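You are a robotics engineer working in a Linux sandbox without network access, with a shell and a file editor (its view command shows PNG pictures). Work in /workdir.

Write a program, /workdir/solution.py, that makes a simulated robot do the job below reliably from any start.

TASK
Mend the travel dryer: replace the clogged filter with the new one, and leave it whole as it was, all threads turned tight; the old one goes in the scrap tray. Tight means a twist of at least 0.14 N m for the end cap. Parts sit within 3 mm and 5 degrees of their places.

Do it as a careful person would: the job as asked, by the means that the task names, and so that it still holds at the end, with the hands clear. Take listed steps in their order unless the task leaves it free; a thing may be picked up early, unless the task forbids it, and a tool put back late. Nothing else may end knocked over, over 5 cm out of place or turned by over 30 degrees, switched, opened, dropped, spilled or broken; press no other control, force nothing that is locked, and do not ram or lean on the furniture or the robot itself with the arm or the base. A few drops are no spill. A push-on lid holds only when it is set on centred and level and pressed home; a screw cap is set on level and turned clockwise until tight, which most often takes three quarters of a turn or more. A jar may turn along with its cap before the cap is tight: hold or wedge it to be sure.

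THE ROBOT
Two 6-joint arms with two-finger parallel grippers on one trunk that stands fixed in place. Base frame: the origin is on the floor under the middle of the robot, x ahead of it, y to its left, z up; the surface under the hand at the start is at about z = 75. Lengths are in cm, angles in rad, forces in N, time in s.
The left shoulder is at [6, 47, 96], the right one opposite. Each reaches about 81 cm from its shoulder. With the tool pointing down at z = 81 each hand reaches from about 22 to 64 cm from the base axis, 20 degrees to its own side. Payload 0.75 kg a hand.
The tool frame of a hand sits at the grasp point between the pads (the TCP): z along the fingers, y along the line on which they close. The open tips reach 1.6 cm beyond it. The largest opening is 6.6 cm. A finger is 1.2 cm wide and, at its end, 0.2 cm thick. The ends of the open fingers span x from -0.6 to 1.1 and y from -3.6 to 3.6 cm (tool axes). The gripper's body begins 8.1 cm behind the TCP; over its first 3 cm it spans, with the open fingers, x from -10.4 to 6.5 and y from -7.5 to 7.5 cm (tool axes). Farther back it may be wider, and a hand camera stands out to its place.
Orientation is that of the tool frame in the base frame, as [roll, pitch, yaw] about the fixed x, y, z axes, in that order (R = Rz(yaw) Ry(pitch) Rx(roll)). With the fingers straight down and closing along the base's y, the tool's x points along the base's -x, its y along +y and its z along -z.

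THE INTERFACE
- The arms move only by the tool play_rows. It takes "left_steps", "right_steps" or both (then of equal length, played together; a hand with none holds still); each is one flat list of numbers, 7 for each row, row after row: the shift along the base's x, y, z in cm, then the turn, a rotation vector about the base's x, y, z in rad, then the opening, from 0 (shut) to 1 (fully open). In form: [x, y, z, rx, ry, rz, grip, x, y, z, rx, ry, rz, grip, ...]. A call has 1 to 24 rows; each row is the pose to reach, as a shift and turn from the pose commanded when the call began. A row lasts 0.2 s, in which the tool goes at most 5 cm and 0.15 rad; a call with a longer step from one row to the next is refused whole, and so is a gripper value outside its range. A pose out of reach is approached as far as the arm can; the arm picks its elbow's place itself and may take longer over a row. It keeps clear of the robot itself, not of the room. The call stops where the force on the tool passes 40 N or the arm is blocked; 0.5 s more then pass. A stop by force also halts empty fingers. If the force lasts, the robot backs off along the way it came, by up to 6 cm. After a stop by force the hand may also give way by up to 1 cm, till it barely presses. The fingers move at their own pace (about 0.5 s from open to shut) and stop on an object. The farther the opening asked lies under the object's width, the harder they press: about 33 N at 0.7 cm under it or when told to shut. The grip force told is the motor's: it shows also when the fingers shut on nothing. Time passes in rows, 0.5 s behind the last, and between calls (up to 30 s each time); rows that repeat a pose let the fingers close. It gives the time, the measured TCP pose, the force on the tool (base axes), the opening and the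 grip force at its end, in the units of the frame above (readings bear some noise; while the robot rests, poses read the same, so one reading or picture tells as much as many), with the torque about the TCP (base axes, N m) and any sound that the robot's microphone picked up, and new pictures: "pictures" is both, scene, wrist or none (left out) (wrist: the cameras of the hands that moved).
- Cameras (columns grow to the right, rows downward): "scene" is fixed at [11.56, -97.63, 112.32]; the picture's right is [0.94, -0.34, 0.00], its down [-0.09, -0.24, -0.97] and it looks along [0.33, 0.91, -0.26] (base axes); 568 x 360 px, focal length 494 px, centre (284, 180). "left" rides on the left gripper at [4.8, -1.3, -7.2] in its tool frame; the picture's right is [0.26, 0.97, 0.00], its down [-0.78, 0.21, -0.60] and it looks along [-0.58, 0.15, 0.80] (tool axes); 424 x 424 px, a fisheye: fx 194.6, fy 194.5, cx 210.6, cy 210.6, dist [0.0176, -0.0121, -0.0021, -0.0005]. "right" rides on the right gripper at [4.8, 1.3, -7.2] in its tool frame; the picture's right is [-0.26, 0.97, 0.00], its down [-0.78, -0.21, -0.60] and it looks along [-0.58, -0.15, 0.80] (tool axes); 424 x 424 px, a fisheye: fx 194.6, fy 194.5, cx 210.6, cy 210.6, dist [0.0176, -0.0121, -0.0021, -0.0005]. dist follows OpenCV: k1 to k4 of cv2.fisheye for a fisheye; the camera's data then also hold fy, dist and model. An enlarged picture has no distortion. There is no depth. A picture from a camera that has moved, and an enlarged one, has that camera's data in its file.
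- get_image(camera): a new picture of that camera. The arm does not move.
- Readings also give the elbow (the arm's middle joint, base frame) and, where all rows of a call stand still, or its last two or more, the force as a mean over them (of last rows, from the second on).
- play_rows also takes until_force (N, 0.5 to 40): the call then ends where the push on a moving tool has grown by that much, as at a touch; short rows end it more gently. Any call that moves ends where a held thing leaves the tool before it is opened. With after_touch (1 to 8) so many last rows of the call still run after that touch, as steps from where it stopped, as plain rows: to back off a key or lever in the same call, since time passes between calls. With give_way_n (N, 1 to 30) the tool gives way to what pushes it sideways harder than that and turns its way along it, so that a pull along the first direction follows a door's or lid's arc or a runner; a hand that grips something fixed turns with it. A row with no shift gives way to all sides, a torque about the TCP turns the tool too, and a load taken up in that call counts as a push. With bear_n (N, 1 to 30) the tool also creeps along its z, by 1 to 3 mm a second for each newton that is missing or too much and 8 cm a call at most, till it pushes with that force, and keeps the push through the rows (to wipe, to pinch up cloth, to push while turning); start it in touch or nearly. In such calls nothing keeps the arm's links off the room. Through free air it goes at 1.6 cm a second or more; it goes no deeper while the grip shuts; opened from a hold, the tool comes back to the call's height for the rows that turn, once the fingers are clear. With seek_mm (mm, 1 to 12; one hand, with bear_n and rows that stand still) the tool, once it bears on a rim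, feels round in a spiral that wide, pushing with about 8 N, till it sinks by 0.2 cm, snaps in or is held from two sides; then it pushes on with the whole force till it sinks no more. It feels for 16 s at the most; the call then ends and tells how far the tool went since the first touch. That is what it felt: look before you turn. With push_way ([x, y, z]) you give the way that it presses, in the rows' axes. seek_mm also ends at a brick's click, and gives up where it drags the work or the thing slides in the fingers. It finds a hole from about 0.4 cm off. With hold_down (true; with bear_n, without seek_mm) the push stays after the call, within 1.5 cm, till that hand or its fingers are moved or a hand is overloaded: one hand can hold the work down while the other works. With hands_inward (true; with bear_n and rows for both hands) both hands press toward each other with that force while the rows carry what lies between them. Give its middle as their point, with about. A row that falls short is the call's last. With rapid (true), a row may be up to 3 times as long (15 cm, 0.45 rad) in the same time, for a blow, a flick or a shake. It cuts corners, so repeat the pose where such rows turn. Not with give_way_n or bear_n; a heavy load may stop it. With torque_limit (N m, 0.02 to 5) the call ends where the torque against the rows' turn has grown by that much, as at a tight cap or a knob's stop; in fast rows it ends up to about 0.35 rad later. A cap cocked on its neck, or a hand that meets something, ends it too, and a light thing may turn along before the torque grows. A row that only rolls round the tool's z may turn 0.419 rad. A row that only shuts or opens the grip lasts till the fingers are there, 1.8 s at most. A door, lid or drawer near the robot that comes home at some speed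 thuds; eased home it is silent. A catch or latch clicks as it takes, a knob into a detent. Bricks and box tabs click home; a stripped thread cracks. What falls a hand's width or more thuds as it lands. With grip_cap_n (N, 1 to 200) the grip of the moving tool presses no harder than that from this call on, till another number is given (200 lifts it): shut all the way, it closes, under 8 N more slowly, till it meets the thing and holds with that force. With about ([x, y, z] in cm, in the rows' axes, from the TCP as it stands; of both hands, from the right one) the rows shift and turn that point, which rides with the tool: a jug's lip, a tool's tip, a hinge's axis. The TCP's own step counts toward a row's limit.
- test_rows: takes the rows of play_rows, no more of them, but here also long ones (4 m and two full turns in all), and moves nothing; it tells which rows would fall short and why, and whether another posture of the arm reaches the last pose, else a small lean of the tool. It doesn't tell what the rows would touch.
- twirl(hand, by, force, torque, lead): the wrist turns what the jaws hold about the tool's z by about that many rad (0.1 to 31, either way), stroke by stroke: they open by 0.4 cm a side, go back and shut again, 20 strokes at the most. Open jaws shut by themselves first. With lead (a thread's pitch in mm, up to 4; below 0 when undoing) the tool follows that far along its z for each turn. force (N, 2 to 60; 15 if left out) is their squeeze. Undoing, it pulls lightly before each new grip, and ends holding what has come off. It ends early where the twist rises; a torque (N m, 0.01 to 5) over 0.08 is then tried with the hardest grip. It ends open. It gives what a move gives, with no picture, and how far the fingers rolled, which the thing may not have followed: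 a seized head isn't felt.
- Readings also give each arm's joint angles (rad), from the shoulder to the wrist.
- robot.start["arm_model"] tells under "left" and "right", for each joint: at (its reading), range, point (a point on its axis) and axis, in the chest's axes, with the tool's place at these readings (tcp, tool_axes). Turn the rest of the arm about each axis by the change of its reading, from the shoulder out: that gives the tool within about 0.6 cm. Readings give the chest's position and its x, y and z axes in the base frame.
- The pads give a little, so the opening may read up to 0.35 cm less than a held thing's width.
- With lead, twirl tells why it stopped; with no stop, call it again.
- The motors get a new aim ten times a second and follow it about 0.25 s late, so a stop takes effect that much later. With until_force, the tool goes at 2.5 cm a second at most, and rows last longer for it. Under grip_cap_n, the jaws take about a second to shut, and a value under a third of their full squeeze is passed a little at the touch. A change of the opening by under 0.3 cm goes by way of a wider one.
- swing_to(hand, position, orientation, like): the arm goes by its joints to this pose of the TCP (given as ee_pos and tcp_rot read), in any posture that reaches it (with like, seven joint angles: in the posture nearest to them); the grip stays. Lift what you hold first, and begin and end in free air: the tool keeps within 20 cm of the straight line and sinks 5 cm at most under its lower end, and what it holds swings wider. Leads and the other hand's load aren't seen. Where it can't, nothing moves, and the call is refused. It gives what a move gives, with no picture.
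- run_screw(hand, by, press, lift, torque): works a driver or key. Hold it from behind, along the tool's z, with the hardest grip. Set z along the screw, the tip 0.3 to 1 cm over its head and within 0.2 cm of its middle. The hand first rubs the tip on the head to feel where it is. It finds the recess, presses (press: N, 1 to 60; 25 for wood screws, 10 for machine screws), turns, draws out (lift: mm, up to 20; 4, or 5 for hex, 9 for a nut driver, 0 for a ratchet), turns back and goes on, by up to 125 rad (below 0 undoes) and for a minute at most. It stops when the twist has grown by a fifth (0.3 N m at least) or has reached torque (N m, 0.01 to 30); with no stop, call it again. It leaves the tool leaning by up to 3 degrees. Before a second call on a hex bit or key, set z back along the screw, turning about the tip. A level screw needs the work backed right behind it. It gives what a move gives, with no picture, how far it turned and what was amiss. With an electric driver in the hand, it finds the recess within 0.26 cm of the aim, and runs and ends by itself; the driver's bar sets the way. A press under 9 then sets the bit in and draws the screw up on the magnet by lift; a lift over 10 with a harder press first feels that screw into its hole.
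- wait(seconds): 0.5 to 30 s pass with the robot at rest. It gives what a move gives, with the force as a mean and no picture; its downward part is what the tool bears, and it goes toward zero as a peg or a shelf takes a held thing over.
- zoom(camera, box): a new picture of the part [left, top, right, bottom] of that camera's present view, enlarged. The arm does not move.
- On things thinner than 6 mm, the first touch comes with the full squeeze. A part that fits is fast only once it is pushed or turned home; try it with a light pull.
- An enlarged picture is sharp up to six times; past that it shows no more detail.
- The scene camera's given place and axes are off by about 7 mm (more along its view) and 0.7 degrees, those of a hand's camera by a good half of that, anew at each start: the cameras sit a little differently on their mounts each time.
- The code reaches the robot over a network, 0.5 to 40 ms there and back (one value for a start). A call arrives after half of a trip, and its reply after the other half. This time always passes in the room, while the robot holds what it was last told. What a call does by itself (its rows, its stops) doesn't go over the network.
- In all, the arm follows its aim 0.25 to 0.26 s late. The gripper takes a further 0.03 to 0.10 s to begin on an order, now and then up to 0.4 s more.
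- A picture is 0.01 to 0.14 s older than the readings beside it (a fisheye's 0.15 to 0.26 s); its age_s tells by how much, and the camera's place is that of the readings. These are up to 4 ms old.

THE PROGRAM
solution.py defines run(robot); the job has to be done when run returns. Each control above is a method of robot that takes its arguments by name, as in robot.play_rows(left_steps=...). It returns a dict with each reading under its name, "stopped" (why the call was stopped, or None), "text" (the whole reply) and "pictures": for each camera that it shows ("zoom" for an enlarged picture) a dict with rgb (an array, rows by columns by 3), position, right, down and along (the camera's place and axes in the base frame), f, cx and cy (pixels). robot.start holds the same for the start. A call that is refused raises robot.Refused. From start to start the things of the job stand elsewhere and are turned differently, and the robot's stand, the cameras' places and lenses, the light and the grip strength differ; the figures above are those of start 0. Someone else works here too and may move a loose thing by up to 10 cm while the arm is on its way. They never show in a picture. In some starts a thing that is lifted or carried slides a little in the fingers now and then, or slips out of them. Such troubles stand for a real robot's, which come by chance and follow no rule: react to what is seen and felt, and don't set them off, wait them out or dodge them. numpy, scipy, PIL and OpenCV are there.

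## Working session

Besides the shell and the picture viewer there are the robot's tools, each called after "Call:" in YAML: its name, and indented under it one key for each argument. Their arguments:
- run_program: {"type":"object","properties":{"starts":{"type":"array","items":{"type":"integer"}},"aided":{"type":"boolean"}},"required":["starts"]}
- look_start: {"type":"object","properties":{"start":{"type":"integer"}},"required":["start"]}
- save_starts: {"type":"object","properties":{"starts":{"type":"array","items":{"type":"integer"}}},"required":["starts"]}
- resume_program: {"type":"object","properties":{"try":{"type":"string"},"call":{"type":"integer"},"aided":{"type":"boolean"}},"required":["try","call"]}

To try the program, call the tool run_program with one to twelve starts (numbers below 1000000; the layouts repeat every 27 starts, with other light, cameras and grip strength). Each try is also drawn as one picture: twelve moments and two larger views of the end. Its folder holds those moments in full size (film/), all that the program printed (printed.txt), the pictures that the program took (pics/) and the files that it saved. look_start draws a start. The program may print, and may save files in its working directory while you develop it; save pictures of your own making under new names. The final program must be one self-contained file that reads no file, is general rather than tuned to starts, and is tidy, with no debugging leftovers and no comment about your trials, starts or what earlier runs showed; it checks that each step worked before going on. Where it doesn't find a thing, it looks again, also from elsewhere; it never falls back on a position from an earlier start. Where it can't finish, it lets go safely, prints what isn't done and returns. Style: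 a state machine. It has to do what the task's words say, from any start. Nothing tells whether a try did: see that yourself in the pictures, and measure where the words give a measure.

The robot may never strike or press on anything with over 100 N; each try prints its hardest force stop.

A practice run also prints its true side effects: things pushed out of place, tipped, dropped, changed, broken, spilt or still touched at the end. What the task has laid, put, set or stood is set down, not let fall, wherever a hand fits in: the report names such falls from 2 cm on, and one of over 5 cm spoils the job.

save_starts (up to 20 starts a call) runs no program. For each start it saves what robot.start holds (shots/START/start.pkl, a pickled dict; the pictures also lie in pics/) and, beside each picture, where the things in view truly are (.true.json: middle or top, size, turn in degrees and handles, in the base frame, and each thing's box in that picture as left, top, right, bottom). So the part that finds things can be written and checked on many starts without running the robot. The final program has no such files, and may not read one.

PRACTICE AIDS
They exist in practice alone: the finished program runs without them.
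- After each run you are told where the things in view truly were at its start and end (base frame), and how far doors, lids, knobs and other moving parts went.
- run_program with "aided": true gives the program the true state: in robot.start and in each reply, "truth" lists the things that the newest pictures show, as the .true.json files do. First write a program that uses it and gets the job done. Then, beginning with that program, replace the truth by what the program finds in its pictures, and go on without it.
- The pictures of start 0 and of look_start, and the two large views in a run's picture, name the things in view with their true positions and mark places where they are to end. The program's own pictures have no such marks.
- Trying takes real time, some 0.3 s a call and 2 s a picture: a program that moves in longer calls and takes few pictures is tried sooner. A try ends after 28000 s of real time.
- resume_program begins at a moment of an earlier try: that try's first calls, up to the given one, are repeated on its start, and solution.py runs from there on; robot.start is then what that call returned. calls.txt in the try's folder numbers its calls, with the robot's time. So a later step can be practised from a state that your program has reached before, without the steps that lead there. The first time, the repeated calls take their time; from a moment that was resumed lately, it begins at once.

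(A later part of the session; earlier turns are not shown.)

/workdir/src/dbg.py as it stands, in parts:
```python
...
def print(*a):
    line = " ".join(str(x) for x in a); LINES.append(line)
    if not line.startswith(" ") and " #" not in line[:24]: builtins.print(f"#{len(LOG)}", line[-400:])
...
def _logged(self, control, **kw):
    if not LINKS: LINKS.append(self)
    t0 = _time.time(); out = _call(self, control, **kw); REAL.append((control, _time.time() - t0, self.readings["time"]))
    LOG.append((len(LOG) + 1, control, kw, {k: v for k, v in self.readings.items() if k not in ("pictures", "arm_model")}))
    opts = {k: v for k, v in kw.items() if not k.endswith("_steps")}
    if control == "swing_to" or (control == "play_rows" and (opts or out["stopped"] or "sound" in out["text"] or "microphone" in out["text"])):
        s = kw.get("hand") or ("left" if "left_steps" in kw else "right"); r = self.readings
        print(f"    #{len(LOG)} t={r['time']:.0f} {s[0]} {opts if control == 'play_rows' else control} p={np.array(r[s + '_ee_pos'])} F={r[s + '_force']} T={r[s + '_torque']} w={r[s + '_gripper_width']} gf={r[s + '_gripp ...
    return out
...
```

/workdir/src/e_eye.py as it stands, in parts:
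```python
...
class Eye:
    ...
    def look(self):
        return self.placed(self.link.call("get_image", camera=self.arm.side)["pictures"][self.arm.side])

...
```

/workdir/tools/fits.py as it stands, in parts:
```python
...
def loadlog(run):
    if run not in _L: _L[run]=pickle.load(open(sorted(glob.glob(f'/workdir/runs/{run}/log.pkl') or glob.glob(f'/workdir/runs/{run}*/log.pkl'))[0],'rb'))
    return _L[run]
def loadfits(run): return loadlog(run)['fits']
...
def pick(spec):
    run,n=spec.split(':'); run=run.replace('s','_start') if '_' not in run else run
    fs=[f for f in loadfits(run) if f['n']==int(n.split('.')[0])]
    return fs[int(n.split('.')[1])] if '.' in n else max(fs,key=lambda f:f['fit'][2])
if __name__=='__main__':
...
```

Call:
run_program:
  starts: [0,1,2,3,5,7,11,13,17,21,23,26]
  aided: true

```text
start 0: the program ran to its end; ended at 494 s after 269 calls; force stops 0; side effects: none; picture: runs/024_start0/film.png
truly, at the start (base frame, cm): cordless travel dryer middle [28.4, 1.4, 83.4], turned -80.0 degrees; new filter middle [37.6, 24.1, 76.5], turned -123.0 degrees; end cap middle [27.7, 5.2, 92.5], turned -80.0 degrees; scrap tray top [39.0, -20.8, 75.4], turned -61.0 degrees; scrap tray middle [39.0, -20.8, 76.4], turned -61.0 degrees; old toothbrush middle [51.0, -3.5, 75.8], turned -10.0 degrees; brush-cleaning rake middle [50.1, 3.0, 75.7], turned 10.0 degrees; sponge middle [50.0, 20.0, 76.6]
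truly, at the end (base frame, cm): cordless travel dryer middle [28.0, 1.7, 83.4], turned -78.0 degrees; end cap middle [27.2, 5.5, 92.5], turned 32.0 degrees; clogged filter middle [39.1, -20.3, 76.9], turned -108.0 degrees; scrap tray top [39.0, -20.7, 75.4], turned -61.0 degrees; scrap tray middle [39.0, -20.7, 76.4], turned -61.0 degrees; hair dryer plug middle [52.8, 42.5, 79.1], turned -90.0 degrees; sponge middle [50.0, 20.0, 76.6]; spray bottle trigger middle [65.3, 44.5, 97.5], turned to -0.0 degrees (shut 0.0, open 20.0); dryer leaflet middle [66.5, -28.5, 88.3], turned -90.0 degrees
truly, parts that move: spray bottle trigger turns from 0 (shut) to 20 (open) degrees: -0 at the start, -0 to -0 on the way, -0 at the end; hair dryer switch slides from 0 (shut) to 24 (open) mm: -0 at the start, -0 to -0 on the way, -0 at the end
#269 cpu 69 calls 269

start 1: the program ran to its end; ended at 550 s after 305 calls; force stops 0; side effects: none; picture: runs/024_start1/film.png
truly, at the start (base frame, cm): cordless travel dryer middle [29.1, -0.6, 83.4], turned -128.0 degrees; new filter middle [26.1, 15.6, 76.5], turned -76.0 degrees; end cap middle [31.5, 2.5, 92.5], turned -128.0 degrees; scrap tray top [31.1, -22.4, 75.4], turned -68.0 degrees; scrap tray middle [31.1, -22.4, 76.4], turned -68.0 degrees; brush-cleaning rake middle [50.1, 3.0, 75.7], turned 10.0 degrees; sponge middle [50.0, 20.0, 76.6]; old toothbrush middle [51.0, -3.5, 75.8], turned -10.0 degrees
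truly, at the end (base frame, cm): cordless travel dryer middle [28.8, -0.4, 83.4], turned -126.0 degrees; end cap middle [31.1, 2.7, 92.5], turned -56.0 degrees; clogged filter middle [31.3, -21.7, 76.9], turned -144.0 degrees; scrap tray top [31.1, -22.4, 75.4], turned -68.0 degrees; scrap tray middle [31.1, -22.4, 76.4], turned -68.0 degrees; hair dryer plug middle [52.8, 42.5, 79.1], turned -90.0 degrees; sponge middle [50.0, 20.0, 76.6]; dryer leaflet middle [66.5, -28.5, 88.3], turned -90.0 degrees
truly, parts that move: spray bottle trigger turns from 0 (shut) to 20 (open) degrees: -0 at the start, -0 to -0 on the way, -0 at the end; hair dryer switch slides from 0 (shut) to 24 (open) mm: -0 at the start, -0 to -0 on the way, -0 at the end
#201 Trouble: the dryer's neck is not to be seen
#305 cpu 73 calls 305

start 2: the program ran to its end; ended at 627 s after 354 calls; force stops 0; side effects: hd body is still touched; hd cap is still touched; picture: runs/024_start2/film.png
truly, at the start (base frame, cm): cordless travel dryer middle [31.8, 2.6, 83.4], turned -101.0 degrees; new filter middle [40.5, 24.9, 76.5], turned 145.0 degrees; end cap middle [32.5, 6.5, 92.5], turned -101.0 degrees; scrap tray top [35.5, -21.3, 75.4], turned -122.0 degrees; scrap tray middle [35.5, -21.3, 76.4], turned -122.0 degrees; sponge middle [50.0, 20.0, 76.6]; old toothbrush middle [51.0, -3.5, 75.8], turned -10.0 degrees; brush-cleaning rake middle [50.1, 3.0, 75.7], turned 10.0 degrees; lilac hairbrush middle [55.6, 11.0, 76.4], turned 3.0 degrees; hair dryer plug middle [52.8, 42.5, 79.1], turned -90.0 degrees; plastic cup middle [65.5, 20.0, 80.0], turned -90.0 degrees
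truly, at the end (base frame, cm): cordless travel dryer middle [32.0, 2.8, 83.4], turned -100.0 degrees; mesh cage middle [32.6, 6.6, 92.8], turned -139.0 degrees; end cap middle [29.2, 7.5, 98.3], turned -106.0 degrees; clogged filter middle [36.1, -21.3, 76.9], turned -124.0 degrees; scrap tray top [35.5, -21.3, 75.4], turned -122.0 degrees; scrap tray middle [35.5, -21.3, 76.4], turned -122.0 degrees; old toothbrush middle [51.0, -3.5, 75.8], turned -10.0 degrees; brush-cleaning rake middle [50.1, 3.0, 75.7], turned 10.0 degrees; lilac hairbrush middle [55.6, 11.0, 76.4], turned 3.0 degrees; sponge middle [50.0, 20.0, 76.6]; dryer leaflet middle [66.5, -28.5, 88.3], turned -90.0 degrees; plastic cup middle [65.5, 20.0, 80.0], turned -90.0 degrees
truly, parts that move: spray bottle trigger turns from 0 (shut) to 20 (open) degrees: -0 at the start, -0 to -0 on the way, -0 at the end; hair dryer switch slides from 0 (shut) to 24 (open) mm: -0 at the start, -0 to -0 on the way, -0 at the end
#212 Trouble: the dryer's neck is not to be seen
#260 Trouble: the dryer's neck is not to be seen
#307 Trouble: the dryer's neck is not to be seen
#354 Trouble: the dryer's neck is not to be seen
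#354 cpu 106 calls 354

start 3: the program ran to its end; ended at 595 s after 315 calls; force stops 0; side effects: none; picture: runs/024_start3/film.png
truly, at the start (base frame, cm): cordless travel dryer middle [28.7, -2.5, 83.4], turned -131.0 degrees; new filter middle [37.1, 15.0, 76.5], turned 44.0 degrees; end cap middle [31.3, 0.4, 92.5], turned -131.0 degrees; scrap tray top [31.5, -26.4, 75.4], turned -114.0 degrees; scrap tray middle [31.5, -26.4, 76.4], turned -114.0 degrees; old toothbrush middle [51.0, -3.5, 75.8], turned -10.0 degrees; brush-cleaning rake middle [50.1, 3.0, 75.7], turned 10.0 degrees; sponge middle [50.0, 20.0, 76.6]; dryer leaflet middle [66.5, -28.5, 88.3], turned -90.0 degrees
truly, at the end (base frame, cm): cordless travel dryer middle [28.4, -2.2, 83.4], turned -130.0 degrees; end cap middle [30.9, 0.8, 92.5], turned -69.0 degrees; clogged filter middle [31.8, -26.7, 76.9], turned -86.0 degrees; scrap tray top [31.5, -26.4, 75.4], turned -114.0 degrees; scrap tray middle [31.5, -26.4, 76.4], turned -114.0 degrees; hair dryer plug middle [52.8, 42.5, 79.1], turned -90.0 degrees; sponge middle [50.0, 20.0, 76.6]; dryer leaflet middle [66.5, -28.5, 88.3], turned -90.0 degrees
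truly, parts that move: spray bottle trigger turns from 0 (shut) to 20 (open) degrees: -0 at the start, -0 to -0 on the way, -0 at the end; hair dryer switch slides from 0 (shut) to 24 (open) mm: -0 at the start, -0 to -0 on the way, -0 at the end
#211 Trouble: the dryer's neck is not to be seen
#315 cpu 104 calls 315

start 5: the program ran to its end; ended at 451 s after 220 calls; force stops 0; side effects: hd body is still touched; hd cap is still touched; picture: runs/024_start5/film.png
truly, at the start (base frame, cm): cordless travel dryer middle [32.9, 7.0, 83.4], turned -39.0 degrees; new filter middle [30.6, 21.7, 76.5], turned -97.0 degrees; end cap middle [29.9, 9.5, 92.5], turned -39.0 degrees; scrap tray top [30.5, -14.8, 75.4], turned -75.0 degrees; scrap tray middle [30.5, -14.8, 76.4], turned -75.0 degrees; old toothbrush middle [56.0, 6.5, 75.8], turned -10.0 degrees; brush-cleaning rake middle [55.1, 13.0, 75.7], turned 10.0 degrees
truly, at the end (base frame, cm): cordless travel dryer middle [35.7, 7.9, 83.7], turned -46.0 degrees; new filter middle [30.6, 21.7, 76.5], turned -97.0 degrees; end cap middle [33.0, 11.0, 93.3], turned -57.0 degrees; scrap tray top [30.5, -14.8, 75.4], turned -75.0 degrees; old toothbrush middle [56.0, 6.5, 75.8], turned -10.0 degrees; brush-cleaning rake middle [55.1, 13.0, 75.7], turned 10.0 degrees; scrap tray middle [30.5, -14.8, 76.4], turned -75.0 degrees; lilac hairbrush middle [60.6, 21.0, 76.4], turned 3.0 degrees; sponge middle [55.0, 30.0, 76.6]; dryer leaflet middle [71.5, -18.5, 88.3], turned -90.0 degrees; plastic cup middle [70.5, 30.0, 80.0], turned -90.0 degrees
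truly, parts that move: spray bottle trigger turns from 0 (shut) to 20 (open) degrees: -0 at the start, -0 to -0 on the way, -0 at the end; centre table drawer slides from 0 (shut) to 344 (open) mm: 0 at the start, 0 to 0 on the way, 0 at the end; top left table drawer slides from 0 (shut) to 344 (open) mm: 0 at the start, 0 to 0 on the way, 0 at the end
#93 Trouble: the end cap slipped out of the left hand
#147 Trouble: the end cap slipped out of the left hand
#184 Trouble: the end cap slipped out of the left hand
#220 Trouble: the end cap slipped out of the left hand
#220 cpu 82 calls 220

start 7: the program ran to its end; ended at 650 s after 361 calls; force stops 0; side effects: hd body is still touched; hd cap is still touched; picture: runs/024_start7/film.png
truly, at the start (base frame, cm): cordless travel dryer middle [27.2, -5.5, 83.4], turned -74.0 degrees; new filter middle [29.4, 9.8, 76.5], turned -176.0 degrees; end cap middle [26.1, -1.7, 92.5], turned -74.0 degrees; scrap tray top [31.3, -28.3, 75.4], turned -118.0 degrees; scrap tray middle [31.3, -28.3, 76.4], turned -118.0 degrees; old toothbrush middle [51.0, -8.5, 75.8], turned -10.0 degrees; brush-cleaning rake middle [50.1, -2.0, 75.7], turned 10.0 degrees; sponge middle [50.0, 15.0, 76.6]
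truly, at the end (base frame, cm): cordless travel dryer middle [27.2, -5.2, 83.4], turned -72.0 degrees; mesh cage middle [26.0, -1.7, 92.7], turned -77.0 degrees; end cap middle [25.1, -0.9, 98.2], turned -110.0 degrees; clogged filter middle [31.5, -28.0, 76.9], turned -41.0 degrees; scrap tray top [31.3, -28.3, 75.4], turned -118.0 degrees; scrap tray middle [31.3, -28.3, 76.4], turned -118.0 degrees; old toothbrush middle [51.0, -8.5, 75.8], turned -10.0 degrees; brush-cleaning rake middle [50.1, -2.0, 75.7], turned 10.0 degrees; lilac hairbrush middle [55.6, 6.0, 76.4], turned 3.0 degrees; sponge middle [50.0, 15.0, 76.6]; dryer leaflet middle [68.5, -33.5, 88.3], turned -89.0 degrees
truly, parts that move: spray bottle trigger turns from 0 (shut) to 20 (open) degrees: -0 at the start, -0 to -0 on the way, -0 at the end; hair dryer switch slides from 0 (shut) to 24 (open) mm: -0 at the start, -0 to -0 on the way, -0 at the end
#215 Trouble: the dryer's neck is not to be seen
#262 Trouble: the dryer's neck is not to be seen
#314 Trouble: the dryer's neck is not to be seen
#361 Trouble: the dryer's neck is not to be seen
#361 cpu 119 calls 361

start 11: the program ran to its end; ended at 220 s after 118 calls; force stops 0; side effects: hd body is still touched; picture: runs/024_start11/film.png
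truly, at the start (base frame, cm): cordless travel dryer middle [25.3, 1.5, 83.4], turned -84.0 degrees; new filter middle [38.4, 3.2, 76.5], turned -167.0 degrees; end cap middle [24.9, 5.4, 92.5], turned -84.0 degrees; scrap tray top [27.0, -20.1, 75.4], turned -108.0 degrees; scrap tray middle [27.0, -20.1, 76.4], turned -108.0 degrees; sponge middle [50.0, 20.0, 76.6]; old toothbrush middle [51.0, -3.5, 75.8], turned -10.0 degrees; brush-cleaning rake middle [50.1, 3.0, 75.7], turned 10.0 degrees; lilac hairbrush middle [55.6, 11.0, 76.4], turned 3.0 degrees; dryer leaflet middle [66.5, -28.5, 88.3], turned -90.0 degrees; hair dryer plug middle [52.8, 42.5, 79.1], turned -90.0 degrees; plastic cup middle [65.5, 20.0, 80.0], turned -90.0 degrees
truly, at the end (base frame, cm): cordless travel dryer middle [23.5, 2.1, 83.4], turned -99.0 degrees; new filter middle [38.4, 3.2, 76.5], turned -167.0 degrees; end cap middle [24.1, 5.9, 92.5], turned -99.0 degrees; scrap tray top [27.0, -20.1, 75.4], turned -108.0 degrees; scrap tray middle [27.0, -20.1, 76.4], turned -108.0 degrees; old toothbrush middle [51.0, -3.5, 75.8], turned -10.0 degrees; brush-cleaning rake middle [50.1, 3.0, 75.7], turned 10.0 degrees; sponge middle [50.0, 20.0, 76.6]; lilac hairbrush middle [55.6, 11.0, 76.4], turned 3.0 degrees
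truly, parts that move: spray bottle trigger turns from 0 (shut) to 20 (open) degrees: -0 at the start, -0 to -0 on the way, -0 at the end
#30 Trouble: the end cap is not where it was
#60 Trouble: the end cap is not where it was
#87 Trouble: the end cap is not where it was
#118 Trouble: the end cap is not where it was
#118 cpu 65 calls 118

start 13: the program ran to its end; ended at 626 s after 363 calls; force stops 0; side effects: hd body is still touched; hd cap is still touched; picture: runs/024_start13/film.png
truly, at the start (base frame, cm): cordless travel dryer middle [27.9, 12.1, 83.4], turned -123.0 degrees; new filter middle [28.5, 37.0, 76.5], turned -178.0 degrees; end cap middle [30.0, 15.3, 92.5], turned -123.0 degrees; scrap tray top [35.1, -9.0, 75.4], turned -67.0 degrees; pink hairbrush middle [62.9, -51.8, 76.4], turned -5.0 degrees; mint hairbrush middle [62.6, -39.8, 76.4], turned 6.0 degrees; long hair tangle middle [67.4, -51.7, 78.2]; flat hair tangle middle [66.7, -39.5, 78.2]; round hair tangle middle [70.6, -38.8, 78.2]
truly, at the end (base frame, cm): cordless travel dryer middle [27.6, 12.5, 83.4], turned -121.0 degrees; mesh cage middle [29.8, 15.8, 92.7], turned -104.0 degrees; end cap middle [29.9, 14.1, 98.4], turned -59.0 degrees; clogged filter middle [35.2, -8.3, 76.9], turned -137.0 degrees; scrap tray top [35.1, -9.0, 75.4], turned -67.0 degrees; scrap tray middle [35.1, -9.0, 76.4], turned -67.0 degrees; old toothbrush middle [51.0, 11.5, 75.8], turned -10.0 degrees; brush-cleaning rake middle [50.1, 18.0, 75.7], turned 10.0 degrees; sponge middle [50.0, 35.0, 76.6]; lilac hairbrush middle [55.6, 26.0, 76.4], turned 3.0 degrees
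truly, parts that move: spray bottle trigger turns from 0 (shut) to 20 (open) degrees: -0 at the start, -0 to -0 on the way, -0 at the end; hair dryer switch slides from 0 (shut) to 24 (open) mm: -0 at the start, -0 to -0 on the way, -0 at the end
#147 Trouble: the right hand did not get to [ 30. -32. 107.]
#259 Trouble: the dryer's neck is not to be seen
#311 Trouble: the dryer's neck is not to be seen
#363 Trouble: the dryer's neck is not to be seen
#363 cpu 151 calls 363

start 17: the program ran to its end; ended at 684 s after 356 calls; force stops 0; side effects: hd body is still touched; hd filter is still touched; picture: runs/024_start17/film.png
truly, at the start (base frame, cm): cordless travel dryer middle [29.7, 14.6, 83.4], turned -70.0 degrees; new filter middle [27.0, 35.1, 76.5], turned 88.0 degrees; end cap middle [28.3, 18.2, 92.5], turned -70.0 degrees; scrap tray top [32.1, -10.3, 75.4], turned -83.0 degrees; pink hairbrush middle [62.9, -51.8, 76.4], turned -5.0 degrees; mint hairbrush middle [62.6, -39.8, 76.4], turned 6.0 degrees; flat hair tangle middle [66.7, -39.5, 78.2]; long hair tangle middle [67.4, -51.7, 78.2]; sponge middle [50.0, 35.0, 76.6]; round hair tangle middle [70.6, -38.8, 78.2]; brush-cleaning rake middle [50.1, 18.0, 75.7], turned 10.0 degrees
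truly, at the end (base frame, cm): cordless travel dryer middle [28.3, 15.2, 83.4], turned -63.0 degrees; new filter middle [21.9, 18.6, 94.7], turned 89.0 degrees; mesh cage middle [31.8, 44.3, 75.9], turned -126.0 degrees; end cap middle [36.2, 35.4, 76.7], turned -74.0 degrees; old toothbrush middle [51.0, 11.5, 75.8], turned -10.0 degrees; scrap tray middle [32.2, -10.3, 76.4], turned -83.0 degrees; brush-cleaning rake middle [50.1, 18.0, 75.7], turned 10.0 degrees; lilac hairbrush middle [55.6, 26.0, 76.4], turned 3.0 degrees; sponge middle [50.0, 35.0, 76.6]; dryer leaflet middle [66.5, -13.5, 88.3], turned -90.0 degrees; plastic cup middle [65.5, 35.0, 80.0], turned -90.0 degrees
truly, parts that move: spray bottle trigger turns from 0 (shut) to 20 (open) degrees: -0 at the start, -0 to -0 on the way, -0 at the end; hair dryer switch slides from 0 (shut) to 24 (open) mm: -0 at the start, -0 to -0 on the way, -0 at the end
#94 Trouble: the end cap slipped out of the left hand
#242 Trouble: the dryer's neck is not to be seen
#299 Trouble: the dryer's neck is not to be seen
#356 Trouble: the dryer's neck is not to be seen
#356 cpu 156 calls 356

start 21: the program ran to its end; ended at 787 s after 413 calls; force stops 0; side effects: none; picture: runs/024_start21/film.png
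truly, at the start (base frame, cm): cordless travel dryer middle [30.1, 4.1, 83.4], turned -116.0 degrees; new filter middle [27.1, 21.3, 76.5], turned -159.0 degrees; end cap middle [31.8, 7.6, 92.5], turned -116.0 degrees; scrap tray top [27.2, -17.5, 75.4], turned -57.0 degrees; scrap tray middle [27.2, -17.5, 76.4], turned -57.0 degrees; old toothbrush middle [51.0, 1.5, 75.8], turned -10.0 degrees; sponge middle [50.0, 25.0, 76.6]; brush-cleaning rake middle [50.1, 8.0, 75.7], turned 10.0 degrees; spray bottle trigger middle [65.3, 49.5, 97.5], turned to -0.0 degrees (shut 0.0, open 20.0); hair dryer plug middle [52.8, 47.5, 79.1], turned -90.0 degrees; lilac hairbrush middle [55.6, 16.0, 76.4], turned 3.0 degrees
truly, at the end (base frame, cm): cordless travel dryer middle [31.0, 5.5, 83.4], turned -123.0 degrees; end cap middle [33.1, 8.8, 92.5], turned 133.0 degrees; clogged filter middle [25.6, -18.2, 76.9], turned -132.0 degrees; scrap tray top [27.3, -17.5, 75.4], turned -57.0 degrees; scrap tray middle [27.3, -17.5, 76.4], turned -57.0 degrees; sponge middle [50.0, 25.0, 76.6]; hair dryer plug middle [52.8, 47.5, 79.1], turned -90.0 degrees; spray bottle trigger middle [65.3, 49.5, 97.5], turned to -0.0 degrees (shut 0.0, open 20.0); dryer leaflet middle [66.5, -23.5, 88.3], turned -90.0 degrees; brush-cleaning rake middle [50.1, 8.0, 75.7], turned 10.0 degrees; lilac hairbrush middle [55.6, 16.0, 76.4], turned 3.0 degrees
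truly, parts that move: spray bottle trigger turns from 0 (shut) to 20 (open) degrees: -0 at the start, -0 to -0 on the way, -0 at the end; hair dryer switch slides from 0 (shut) to 24 (open) mm: -0 at the start, -0 to -0 on the way, -0 at the end
#67 Trouble: the end cap slipped out of the left hand
#109 Trouble: the end cap slipped out of the left hand
#151 Trouble: the end cap slipped out of the left hand
#413 cpu 116 calls 413

start 23: the program ran to its end; ended at 573 s after 320 calls; force stops 0; side effects: none; picture: runs/024_start23/film.png
truly, at the start (base frame, cm): cordless travel dryer middle [33.5, 8.3, 83.4], turned -79.0 degrees; new filter middle [36.6, 29.1, 76.5], turned -34.0 degrees; end cap middle [32.8, 12.1, 92.5], turned -79.0 degrees; scrap tray top [40.3, -22.3, 75.4], turned -103.0 degrees; scrap tray middle [40.3, -22.3, 76.4], turned -103.0 degrees; sponge middle [55.0, 25.0, 76.6]; old toothbrush middle [56.0, 1.5, 75.8], turned -10.0 degrees; hair dryer plug middle [57.8, 47.5, 79.1], turned -90.0 degrees; spray bottle trigger middle [70.3, 49.5, 97.5], turned to -0.0 degrees (shut 0.0, open 20.0); brush-cleaning rake middle [55.1, 8.0, 75.7], turned 10.0 degrees
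truly, at the end (base frame, cm): cordless travel dryer middle [33.1, 9.0, 83.4], turned -77.0 degrees; end cap middle [32.2, 12.8, 92.5], turned 11.0 degrees; clogged filter middle [40.7, -22.3, 76.9], turned -111.0 degrees; scrap tray top [40.3, -22.2, 75.4], turned -103.0 degrees; scrap tray middle [40.3, -22.2, 76.4], turned -103.0 degrees; sponge middle [55.0, 25.0, 76.6]; hair dryer plug middle [57.8, 47.5, 79.1], turned -90.0 degrees
truly, parts that move: spray bottle trigger turns from 0 (shut) to 20 (open) degrees: -0 at the start, -0 to -0 on the way, -0 at the end; centre table drawer slides from 0 (shut) to 344 (open) mm: 0 at the start, 0 to 0 on the way, 0 at the end; hair dryer switch slides from 0 (shut) to 24 (open) mm: -0 at the start, -0 to -0 on the way, -0 at the end; top left table drawer slides from 0 (shut) to 344 (open) mm: 0 at the start, 0 to 0 on the way, 0 at the end; top right table drawer slides from 0 (shut) to 344 (open) mm: 0 at the start, 0 to 0 on the way, 0 at the end
#213 Trouble: the dryer's neck is not to be seen
#320 cpu 91 calls 320

start 26: the program ran to its end; ended at 500 s after 248 calls; force stops 0; side effects: hd body is still touched; hd cap is still touched; picture: runs/024_start26/film.png
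truly, at the start (base frame, cm): cordless travel dryer middle [32.2, 12.9, 83.4], turned -55.0 degrees; new filter middle [41.6, 40.0, 76.5], turned 177.0 degrees; end cap middle [30.0, 16.1, 92.5], turned -55.0 degrees; scrap tray top [33.9, -10.6, 75.4], turned -110.0 degrees; scrap tray middle [33.9, -10.6, 76.4], turned -110.0 degrees; old toothbrush middle [56.0, 11.5, 75.8], turned -10.0 degrees; brush-cleaning rake middle [55.1, 18.0, 75.7], turned 10.0 degrees
truly, at the end (base frame, cm): cordless travel dryer middle [29.1, 13.1, 83.5], turned -43.0 degrees; new filter middle [41.6, 40.0, 76.5], turned 177.0 degrees; end cap middle [26.4, 15.3, 93.3], turned 77.0 degrees; scrap tray top [33.9, -10.6, 75.4], turned -110.0 degrees; scrap tray middle [33.9, -10.6, 76.4], turned -110.0 degrees; old toothbrush middle [56.0, 11.5, 75.8], turned -10.0 degrees; brush-cleaning rake middle [55.1, 18.0, 75.7], turned 10.0 degrees; centre table drawer middle [40.6, -5.5, 61.8], slid to 0.0 (shut 0.0, open 34.4); lilac hairbrush middle [60.6, 26.0, 76.4], turned 3.0 degrees; sponge middle [55.0, 35.0, 76.6]; top left table drawer middle [40.6, 38.6, 61.9], slid to 0.0 (shut 0.0, open 34.4); dryer leaflet middle [71.0, -13.6, 88.3], turned -90.0 degrees
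truly, parts that move: spray bottle trigger turns from 0 (shut) to 20 (open) degrees: -0 at the start, -0 to -0 on the way, -0 at the end; centre table drawer slides from 0 (shut) to 344 (open) mm: 0 at the start, 0 to 0 on the way, 0 at the end; top left table drawer slides from 0 (shut) to 344 (open) mm: 0 at the start, 0 to 0 on the way, 0 at the end
#94 Trouble: the end cap slipped out of the left hand
#129 Trouble: the end cap slipped out of the left hand
#167 Trouble: the end cap slipped out of the left hand
#248 Trouble: the end cap slipped out of the left hand
#248 cpu 85 calls 248
```

```bash
cd /workdir; for s in 1 2 7 17; do grep -m1 -B7 "neck is not" runs/024_start$s/debug.txt | grep -v "load True"| cut -c1-170; echo; done; grep -B8 -m1 "^Trouble" runs/024_start11/debug.txt | cut -c1-200;  grep -B6 -m1 "^Trouble" runs/024_start13/debug.txt | cut -c1-250; python3 tools/fits.py 3 520 024s1:201.1 024s2:212.1 024s7:215.1 024s17:242.1 024s3:211.1 024s23:213.1 && echo ok
```

```text
  #196 see end cap: [34.66 20.18 78.25] d=[ 0.01 -0.01  0.02] tilt=[-0.3  0. ] share=0.90 true [34.5, 20.4, 76.7] y0 t0
    #197 t=340 l {'grip_cap_n': 24} p=[34.66 20.16 77.62] F=[-1.1, -0.5, -0.1] T=[0.0, 0.07, 0.01] w=5.8 gf=19.4 j6=0.817 
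put_on_dryer #198 t=342 mesh cage end cap
hold #198 t=342
  #201 see end cap: [29.61  2.31 99.88] d=[-0.07  0.02  0.02] tilt=[-0.6 -0.5] share=0.90 true [29.6, 2.5, 98.2] y-5 t1
  #201 see dryer's neck: [31.17  2.51 91.76] d=[0. 0. 0.] tilt=[0. 0.] share=0.00 true [28.9, -0.4, 83.4] y-126 t0
Trouble: the dryer's neck is not to be seen

  #207 see end cap: [31.06 23.44 78.21] d=[0.02 0.   0.02] tilt=[-0.1 -0.1] share=0.88 true [30.9, 23.4, 76.7] y7 t0
    #208 t=364 l {'grip_cap_n': 24} p=[31.01 23.46 77.56] F=[0.8, 0.3, 0.1] T=[0.0, -0.01, -0.06] w=5.81 gf=20.1 j6=0.833 
put_on_dryer #209 t=366 mesh cage end cap
hold #209 t=366
  #212 see end cap: [30.87  6.59 99.74] d=[ 0.01  0.02 -0.01] tilt=[ 0.1 -0.6] share=0.90 true [30.8, 6.6, 98.2] y3 t1
  #212 see dryer's neck: [32.4   6.69 91.61] d=[0. 0. 0.] tilt=[0. 0.] share=0.00 true [31.7, 2.9, 83.4] y-100 t0
Trouble: the dryer's neck is not to be seen

  #210 see end cap: [28.54 20.44 78.21] d=[ 0.02 -0.05 -0.01] tilt=[0.4 0.4] share=0.85 true [28.4, 21.0, 76.7] y34 t0
    #211 t=370 l {'grip_cap_n': 24} p=[28.51 20.45 77.54] F=[-0.3, -0.3, 0.2] T=[-0.05, -0.08, 0.02] w=5.74 gf=25.1 j6=0.93 
put_on_dryer #212 t=371 mesh cage end cap
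hold #212 t=371
  #215 see end cap: [24.81 -2.23 99.93] d=[-0.03  0.02  0.01] tilt=[ 2.1 -0.2] share=0.89 true [24.6, -1.9, 98.3] y32 t1
  #215 see dryer's neck: [26.19 -2.01 91.82] d=[0. 0. 0.] tilt=[0. 0.] share=0.00 true [27.2, -5.3, 83.4] y-73 t0
Trouble: the dryer's neck is not to be seen

    #239 t=469 r {'grip_cap_n': 200} p=[30.27  8.84 86.62] F=[1.7, 0.9, 0.6] T=[-0.09, 0.03, 0.11] w=2.95 gf=22.0 j6=-1.897 
  #242 see new filter: [22.82 18.35 97.38] d=[0.01 0.02 0.03] tilt=[1.2 0.6] share=0.73 true [22.4, 17.9, 96.1] y91 t1
  #242 see new filter: [22.82 18.35 97.38] d=[0.01 0.02 0.03] tilt=[1.2 0.6] share=0.73 true [22.4, 17.9, 96.1] y91 t1
  #242 see new filter: [22.65 18.18 95.1 ] d=[-0.17 -0.15 -2.25] tilt=[14.5 -1. ] share=0.33 true [22.4, 17.9, 96.1] y91 t1
  #242 see new filter: [22.25 18.03 97.45] d=[-0.56 -0.3   0.1 ] tilt=[-15.9 -14.1] share=0.47 true [22.4, 17.9, 96.1] y91 t1
  #242 see dryer's neck: [22.47 17.19 91.57] d=[-1.71 -1.04 -0.  ] tilt=[0. 0.] share=0.37 true [28.3, 15.2, 83.4] y-63 t0
Trouble: the dryer's neck is not to be seen

  #19 see dryer: [28.92  4.34 94.1 ] d=[ 2.71 -1.63  2.3 ] tilt=[ 2.4 -5.9] share=0.55 yaw=-94 true [25.3, 1.5, 83.4] y-84 t0
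  #19 see dryer: [25.31  3.98 93.98] d=[ 0.58 -1.86  2.18] tilt=[-0.6 -0.8] share=0.30 yaw=-75 true [25.3, 1.5, 83.4] y-84 t0
    lean right [-5.9 -2.4  0. ] [29.04  4.05 92.46]
  #22 see dryer: [29.64  4.58 91.89] d=[ 0.61  0.53 -0.57] tilt=[-0.4  2.8] share=0.50 yaw=-94 true [25.3, 1.5, 83.4] y-84 t0
    #25 t=47 r {'grip_cap_n': 200} p=[28.83 -6.61 87.81] F=[0.0, -2.2, -0.4] T=[0.16, 0.03, 0.23] w=2.93 gf=26.1 j6=0.443 
  #28 see end cap: [25.74  6.08 94.06] d=[-0.15  0.29 -0.14] tilt=[-0.1 -4.2] share=0.20 true [24.8, 5.5, 92.5] y-86 t0
  #29 see end cap: [30.11  5.63 95.45] d=[-0.61  0.26  1.25] tilt=[-3.8  4. ] share=0.07 true [24.8, 5.5, 92.5] y-86 t0
  #30 see end cap: [31.44  3.03 95.27] d=[-0.53 -0.51  1.07] tilt=[ 0.8 -3.5] share=0.09 true [24.8, 5.5, 92.5] y-86 t0
Trouble: the end cap is not where it was
scrap_old_filter #132 t=244
  #135 see scrap tray: [36.18 -9.65 75.73] d=[-0.54 -0.32  0.33] tilt=[-0.7  0.1] share=0.92 true [35.1, -9.0, 76.4] y-67 t0
  #137 see clogged filter: [36.28 -9.51 82.97] d=[ 0.    0.   -0.01] tilt=[-0.1 -0.3] share=0.92 true [35.2, -8.6, 81.4] y-137 t2
    load True [-0.1  -0.    0.99] [-37.3  -0.2] 4.02
    #140 t=257 r {'bear_n': 4, 'push_way': [0, 0, -1]} p=[ 35.93 -10.    79.17] F=[-4.9, -4.7, 9.4] T=[-0.28, -0.07, -0.05] w=4.02 gf=23.8 j6=-2.766 
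  #143 see clogged filter: [36.35 -9.33 78.47] d=[-0.05  0.1  -0.03] tilt=[-1.8  0.7] share=0.89 true [35.2, -8.3, 76.9] y-137 t0
Trouble: the right hand did not get to [ 30. -32. 107.]
ok
```

```bash
cd /workdir; python3 tools/fits.py 3 500 024s1:201.1 024s17:242.4 024s11:19 024s11:22 024s11:28 024s11:8 && echo ok; sed -n '/^unscrew/,/^Trouble/p' runs/024_start21/debug.txt | cut -c1-200 | grep -v "load True" | tail -22
```

```text
  #382 see end cap: [34.08  9.26 94.17] d=[ 0.04  0.01 -0.  ] tilt=[0.2 0.1] share=0.91 true [33.7, 8.5, 92.9] y-87 t0
  #384 see end cap: [34.06  9.24 94.17] d=[-0.02 -0.02 -0.01] tilt=[0.2 0.1] share=0.90 true [33.7, 8.5, 92.9] y-87 t0
    #385 t=720 l {'grip_cap_n': 24} p=[34.17  9.01 93.63] F=[2.0, -2.0, 3.6] T=[0.05, 0.2, 0.03] w=5.81 gf=19.5 j6=2.861 
    #386 t=724 l {'torque_limit': 0.14} p=[34.09  9.03 93.54] F=[-3.2, 3.1, 0.4] T=[-0.17, -0.27, 0.04] w=5.81 gf=19.7 j6=1.419 
    #387 t=730 l {'torque_limit': 0.14} p=[34.05  9.27 93.57] F=[-6.7, 7.3, -0.7] T=[0.3, -0.11, 0.15] w=5.76 gf=18.8 j6=-0.005 
    #388 t=734 l {'torque_limit': 0.14} p=[34.26  9.21 93.49] F=[-7.6, 9.4, 0.6] T=[-0.02, -0.15, -0.01] w=5.76 gf=19.4 j6=-1.433 
    #389 t=741 l {'torque_limit': 0.14} p=[34.24  9.02 93.45] F=[-4.9, 7.7, 0.4] T=[0.34, -0.1, 0.09] w=5.76 gf=18.7 j6=-2.859 
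take_cap #391 t=744
  #394 see end cap: [34.04  9.31 93.84] d=[-0.02  0.14 -0.16] tilt=[0.2 0. ] share=0.91 true [33.6, 8.6, 92.7] y-51 t0
  #396 see end cap: [33.99  9.28 93.95] d=[-0.05 -0.03  0.11] tilt=[0.2 0.2] share=0.90 true [33.6, 8.6, 92.7] y-51 t0
  #398 see end cap: [34.05  9.32 93.93] d=[ 0.06  0.04 -0.02] tilt=[0.  0.2] share=0.90 true [33.6, 8.6, 92.7] y-51 t0
    #399 t=757 l {'grip_cap_n': 24} p=[33.99  9.4  93.16] F=[-2.4, 4.4, 0.6] T=[0.01, -0.23, -0.06] w=5.8 gf=19.1 j6=2.852 
    #400 t=762 l {'torque_limit': 0.14} p=[34.01  9.46 93.1 ] F=[-4.5, 5.1, 0.0] T=[-0.03, -0.08, 0.08] w=5.8 gf=19.6 j6=1.414 
    #401 t=766 l {'torque_limit': 0.14} p=[33.85  9.24 93.1 ] F=[-6.1, 7.6, 0.8] T=[0.0, -0.34, 0.18] w=5.8 gf=19.8 j6=-0.01 
    #402 t=768 l {'torque_limit': 0.14} p=[33.84  9.19 93.09] F=[1.6, -1.1, 0.2] T=[-0.03, 0.1, -0.35] w=5.79 gf=20.5 j6=-0.232 stopped in row 3 (left hand): the torque grew by the amount asked; the c
    twist [ 0.16 -0.01  0.16] -0.234
    twist [ 0.01 -0.27  0.55] -0.26
  #408 see end cap: [33.93  9.39 93.78] d=[-0.38  0.29  0.01] tilt=[ 0. -0.] share=0.90 true [33.2, 8.8, 92.5] y133 t0
finish #408 t=775
release #409 t=779
    #413 t=787 r swing_to p=[ 29.8  -31.93 105.96] F=[-0.3, -0.2, -4.7] T=[0.11, -0.03, 0.07] w=6.58 gf=0.1 j6=0.567 
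cpu 116 calls 413Traceback (most recent call last):
  File "/workdir/tools/fits.py", line 20, in <module>
    f=pick(spec); p=pic_of(f); th=THINGS[f['thing']]; pos,rot,sh=f['fit']
  File "/workdir/tools/fits.py", line 15, in pick
    return fs[int(n.split('.')[1])] if '.' in n else max(fs,key=lambda f:f['fit'][2])
                                                     ~~~^^^^^^^^^^^^^^^^^^^^^^^^^^^^^
ValueError: max() iterable argument is empty
```

```bash
cd /workdir; python3 - <<'E'
s=open('/workdir/tools/fits.py').read()
s=s.replace("""    fs=[f for f in loadfits(run) if f['n']==int(n.split('.')[0])]
""","""    near=min((f['n'] for f in loadfits(run)),key=lambda m:abs(m-int(n.split('.')[0])))
    fs=[f for f in loadfits(run) if f['n']==near]
""")
open('/workdir/tools/fits.py','w').write(s)
E
cat > tools/calls.py <<'E'
#!/usr/bin/env python3
"""calls.py run first last : readings after each call"""
import sys,pickle,glob,numpy as np
np.set_printoptions(precision=2,suppress=True,linewidth=220)
run=sys.argv[1].replace('s','_start'); d=pickle.load(open(f'/workdir/runs/{run}/log.pkl','rb'))
for n,c,kw,r in d['log']:
    if int(sys.argv[2])<=n<=int(sys.argv[3]) and c not in('zoom','get_image'):
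        s=kw.get('hand') or ('left' if 'left_steps' in kw else 'right'); rows=np.array(kw.get(s+'_steps',[0]*7)).reshape(-1,7); o='right' if s=='left' else 'left'
        said=" | ".join(l for l in r['text'].split('\n') if l and not l.startswith(('left_','right_','chest','time','left j','right j')))
        print(n,f"t{r['time']:.0f}",s[0],len(rows),rows[-1][[0,1,2,5]],np.array(r[s+'_ee_pos']),'F',np.array(r[s+'_force']),'T',r[s+'_torque'][2],'w',r[s+'_gripper_width'],'j6',r[s+'_joint angles'][6],*(['oF',r[o+'_force'],np.array(r[o+'_ee_pos'])] if '-o' in sys.argv else []),*([np.array(r[s+'_joint angles'])] if '-j' in sys.argv else []),said[:140])
E
python3 tools/fits.py 3 500 024s1:201.1 024s17:242.4 024s11:19 024s11:22 024s11:28 024s11:8 && echo ok; python3 tools/calls.py 024s21 24 67; grep -n "#[3-6][0-9] " runs/024_start21/debug.txt | grep see | cut -c1-150
```

```text
ok
24 t45 r 5 [ 0.03  0.14 -0.05 -0.  ] [26.96 -2.34 86.13] F [-1.8 -4.5  0.7] T 0.07 w 6.63 j6 -0.005 
25 t46 r 3 [0. 0. 0. 0.] [27.01 -2.33 86.14] F [ 0.3 -2.   0.4] T 0.07 w 2.99 j6 -0.007 
26 t49 l 11 [  1.68 -24.29  -7.05   0.05] [ 31.64   7.86 100.07] F [-4.9  8.1 -3.1] T -0.07 w 6.59 j6 1.042 
29 t53 l 11 [ 0.    0.    0.   -3.89] [ 31.92   7.82 100.13] F [ 1.9 -2.3  2.4] T 0.09 w 6.59 j6 -2.826 
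30 t54 l 7 [ 0.64  0.24 -3.84 -0.  ] [32.56  8.11 96.07] F [ 4.8 -5.6  1.9] T -0.06 w 6.59 j6 -2.843 
32 t56 l 5 [-0.31  0.11  0.25  0.02] [32.22  8.23 96.09] F [ 4.4 -5.4 -0.6] T -0.06 w 6.59 j6 -2.824 
34 t60 l 11 [ 0.01 -0.01 -3.04 -0.  ] [32.19  8.23 93.24] F [ 1.7 -1.4 -0.2] T -0.06 w 6.59 j6 -2.815 
36 t62 l 3 [0. 0. 0. 0.] [32.23  8.27 93.24] F [ 1.9 -2.6  1.6] T 0.08 w 5.72 j6 -2.815 
37 t66 l 17 [0.   0.   0.07 1.42] [32.13  8.1  93.35] F [ 0.4 -1.5  0.3] T -0.14 w 5.72 j6 -1.381 
38 t70 l 17 [0.1  0.17 0.03 1.43] [32.03  8.25 93.45] F [-1.5  2.1 -0.6] T -0.08 w 5.72 j6 0.044 
39 t74 l 17 [ 0.2   0.02 -0.01  1.43] [32.15  8.35 93.59] F [-3.9  6.  -3.2] T -0.12 w 5.72 j6 1.468 
40 t78 l 17 [ 0.08 -0.08 -0.08  1.42] [32.13  8.35 93.58] F [-1.6  3.6  0.9] T -0.1 w 5.75 j6 2.896 
41 t79 l 3 [0. 0. 0. 0.] [32.22  8.35 93.58] F [-3.   5.8 -1. ] T -0.03 w 6.61 j6 2.897 
42 t81 l 9 [0.  0.  3.6 0. ] [32.33  8.39 96.51] F [ 0.3 -1.5 -1.9] T 0.12 w 6.61 j6 2.896 
43 t85 l 16 [ 0.    0.    0.   -5.72] [32.39  8.01 96.36] F [  6.3 -10.5   1.5] T 0.08 w 6.61 j6 -2.829 
44 t87 l 5 [-0.26  0.32  0.36  0.  ] [32.16  8.5  97.04] F [ 5.1 -7.1  0.5] T 0.04 w 6.61 j6 -2.859 
46 t90 l 12 [-0.03 -0.16 -3.72  0.01] [32.15  8.54 93.76] F [-1.   1.8 -0.2] T -0.04 w 6.61 j6 -2.857 
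48 t92 l 5 [ 0.02 -0.14 -0.39  0.01] [32.16  8.51 93.2 ] F [-3.3  2.8 -1.2] T -0.03 w 6.61 j6 -2.85 
50 t94 l 3 [0. 0. 0. 0.] [32.17  8.46 93.2 ] F [ 3.5 -3.7  2.5] T -0.06 w 5.82 j6 -2.85 
51 t98 l 17 [0.   0.   0.07 1.42] [31.77  8.29 93.3 ] F [-5.9  7.3  0.8] T -0.08 w 5.83 j6 -1.403 
52 t102 l 17 [0.4  0.17 0.04 1.43] [31.97  8.36 93.38] F [-6.4  7.3 -0.1] T -0.17 w 5.79 j6 0.009 
53 t106 l 17 [0.2  0.1  0.02 1.43] [32.35  8.51 93.48] F [-6.2  8.8 -2.4] T -0.12 w 5.83 j6 1.435 
54 t110 l 17 [-0.18 -0.05 -0.01  1.42] [32.27  8.54 93.42] F [ 2.1 -3.6  4.3] T -0.13 w 5.79 j6 2.859 
55 t111 l 3 [0. 0. 0. 0.] [32.34  8.55 93.42] F [-1.5  2.   0.1] T -0.07 w 6.57 j6 2.862 
56 t113 l 9 [0.  0.  3.6 0. ] [32.48  8.52 96.41] F [ 0.1 -0.7 -1.7] T 0.04 w 6.57 j6 2.862 
57 t117 l 16 [ 0.    0.    0.   -5.69] [32.63  8.39 96.31] F [  6.6 -10.6   1.3] T 0.1 w 6.57 j6 -2.827 
58 t119 l 5 [-0.35  0.09  0.59  0.  ] [32.25  8.49 97.16] F [ 4.8 -7.9  1.3] T 0.06 w 6.57 j6 -2.855 
60 t122 l 12 [-0.1  -0.11 -3.61  0.01] [32.08  8.72 93.88] F [-2.8  5.1 -1.6] T 0.0 w 6.57 j6 -2.848 
62 t124 l 5 [ 0.09 -0.28 -0.24  0.01] [32.21  8.44 93.52] F [-2.5  4.3 -1.8] T -0.02 w 6.57 j6 -2.834 
64 t126 l 3 [0. 0. 0. 0.] [32.2   8.43 93.53] F [-3.3  2.9  0. ] T 0.03 w 5.71 j6 -2.834 
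65 t130 l 17 [0.   0.   0.07 1.42] [32.27  8.15 94.12] F [ 2.  -1.8  2.5] T -0.09 w 5.71 j6 -1.396 
66 t134 l 17 [-0.07  0.28 -0.45  1.43] [32.01  8.76 93.6 ] F [-3.3  6.9  1.9] T -0.74 w 5.69 j6 0.005 
67 t137 l 17 [ 0.19 -0.33  0.13  1.44] [30.22  7.29 93.7 ] F [-2.6  2.7 -0.9] T 0.08 w 0.0 j6 1.288 stopped in row 15 (left hand): the held thing left the tool; the commanded pose is now the measured one
26:  #31 see end cap: [32.25  8.21 93.67] d=[-0.31  0.14  0.03] tilt=[0.3 0.4] share=0.90 true [31.8, 7.6, 92.5] y-117 t0
27:  #33 see end cap: [32.23  8.22 93.7 ] d=[-0.03  0.01  0.03] tilt=[0.1 0.1] share=0.90 true [31.8, 7.6, 92.5] y-117 t0
28:  #35 see end cap: [32.21  8.24 93.73] d=[-0.02  0.01  0.03] tilt=[-0.   0.1] share=0.90 true [31.8, 7.6, 92.5] y-117 t0
31:  #45 see end cap: [32.14  8.34 93.97] d=[ 0.    0.01 -0.1 ] tilt=[-0.1 -0.1] share=0.84 true [31.8, 7.7, 92.8] y-149 t0
32:  #47 see end cap: [32.17  8.4  94.02] d=[0.04 0.06 0.05] tilt=[0. 0.] share=0.82 true [31.8, 7.7, 92.8] y-149 t0
33:  #49 see end cap: [32.16  8.4  94.03] d=[-0.01 -0.    0.01] tilt=[0.1 0.1] share=0.82 true [31.8, 7.7, 92.8] y-149 t0
36:  #59 see end cap: [32.15  8.38 94.2 ] d=[-0.14 -0.1  -0.05] tilt=[0.1 0.1] share=0.90 true [31.8, 7.8, 93.0] y178 t0
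37:  #61 see end cap: [32.17  8.44 94.29] d=[0.02 0.06 0.09] tilt=[0.  0.1] share=0.90 true [31.8, 7.8, 93.0] y178 t0
38:  #63 see end cap: [32.18  8.41 94.28] d=[ 0.01 -0.02 -0.01] tilt=[0. 0.] share=0.90 true [31.8, 7.8, 93.0] y178 t0
```

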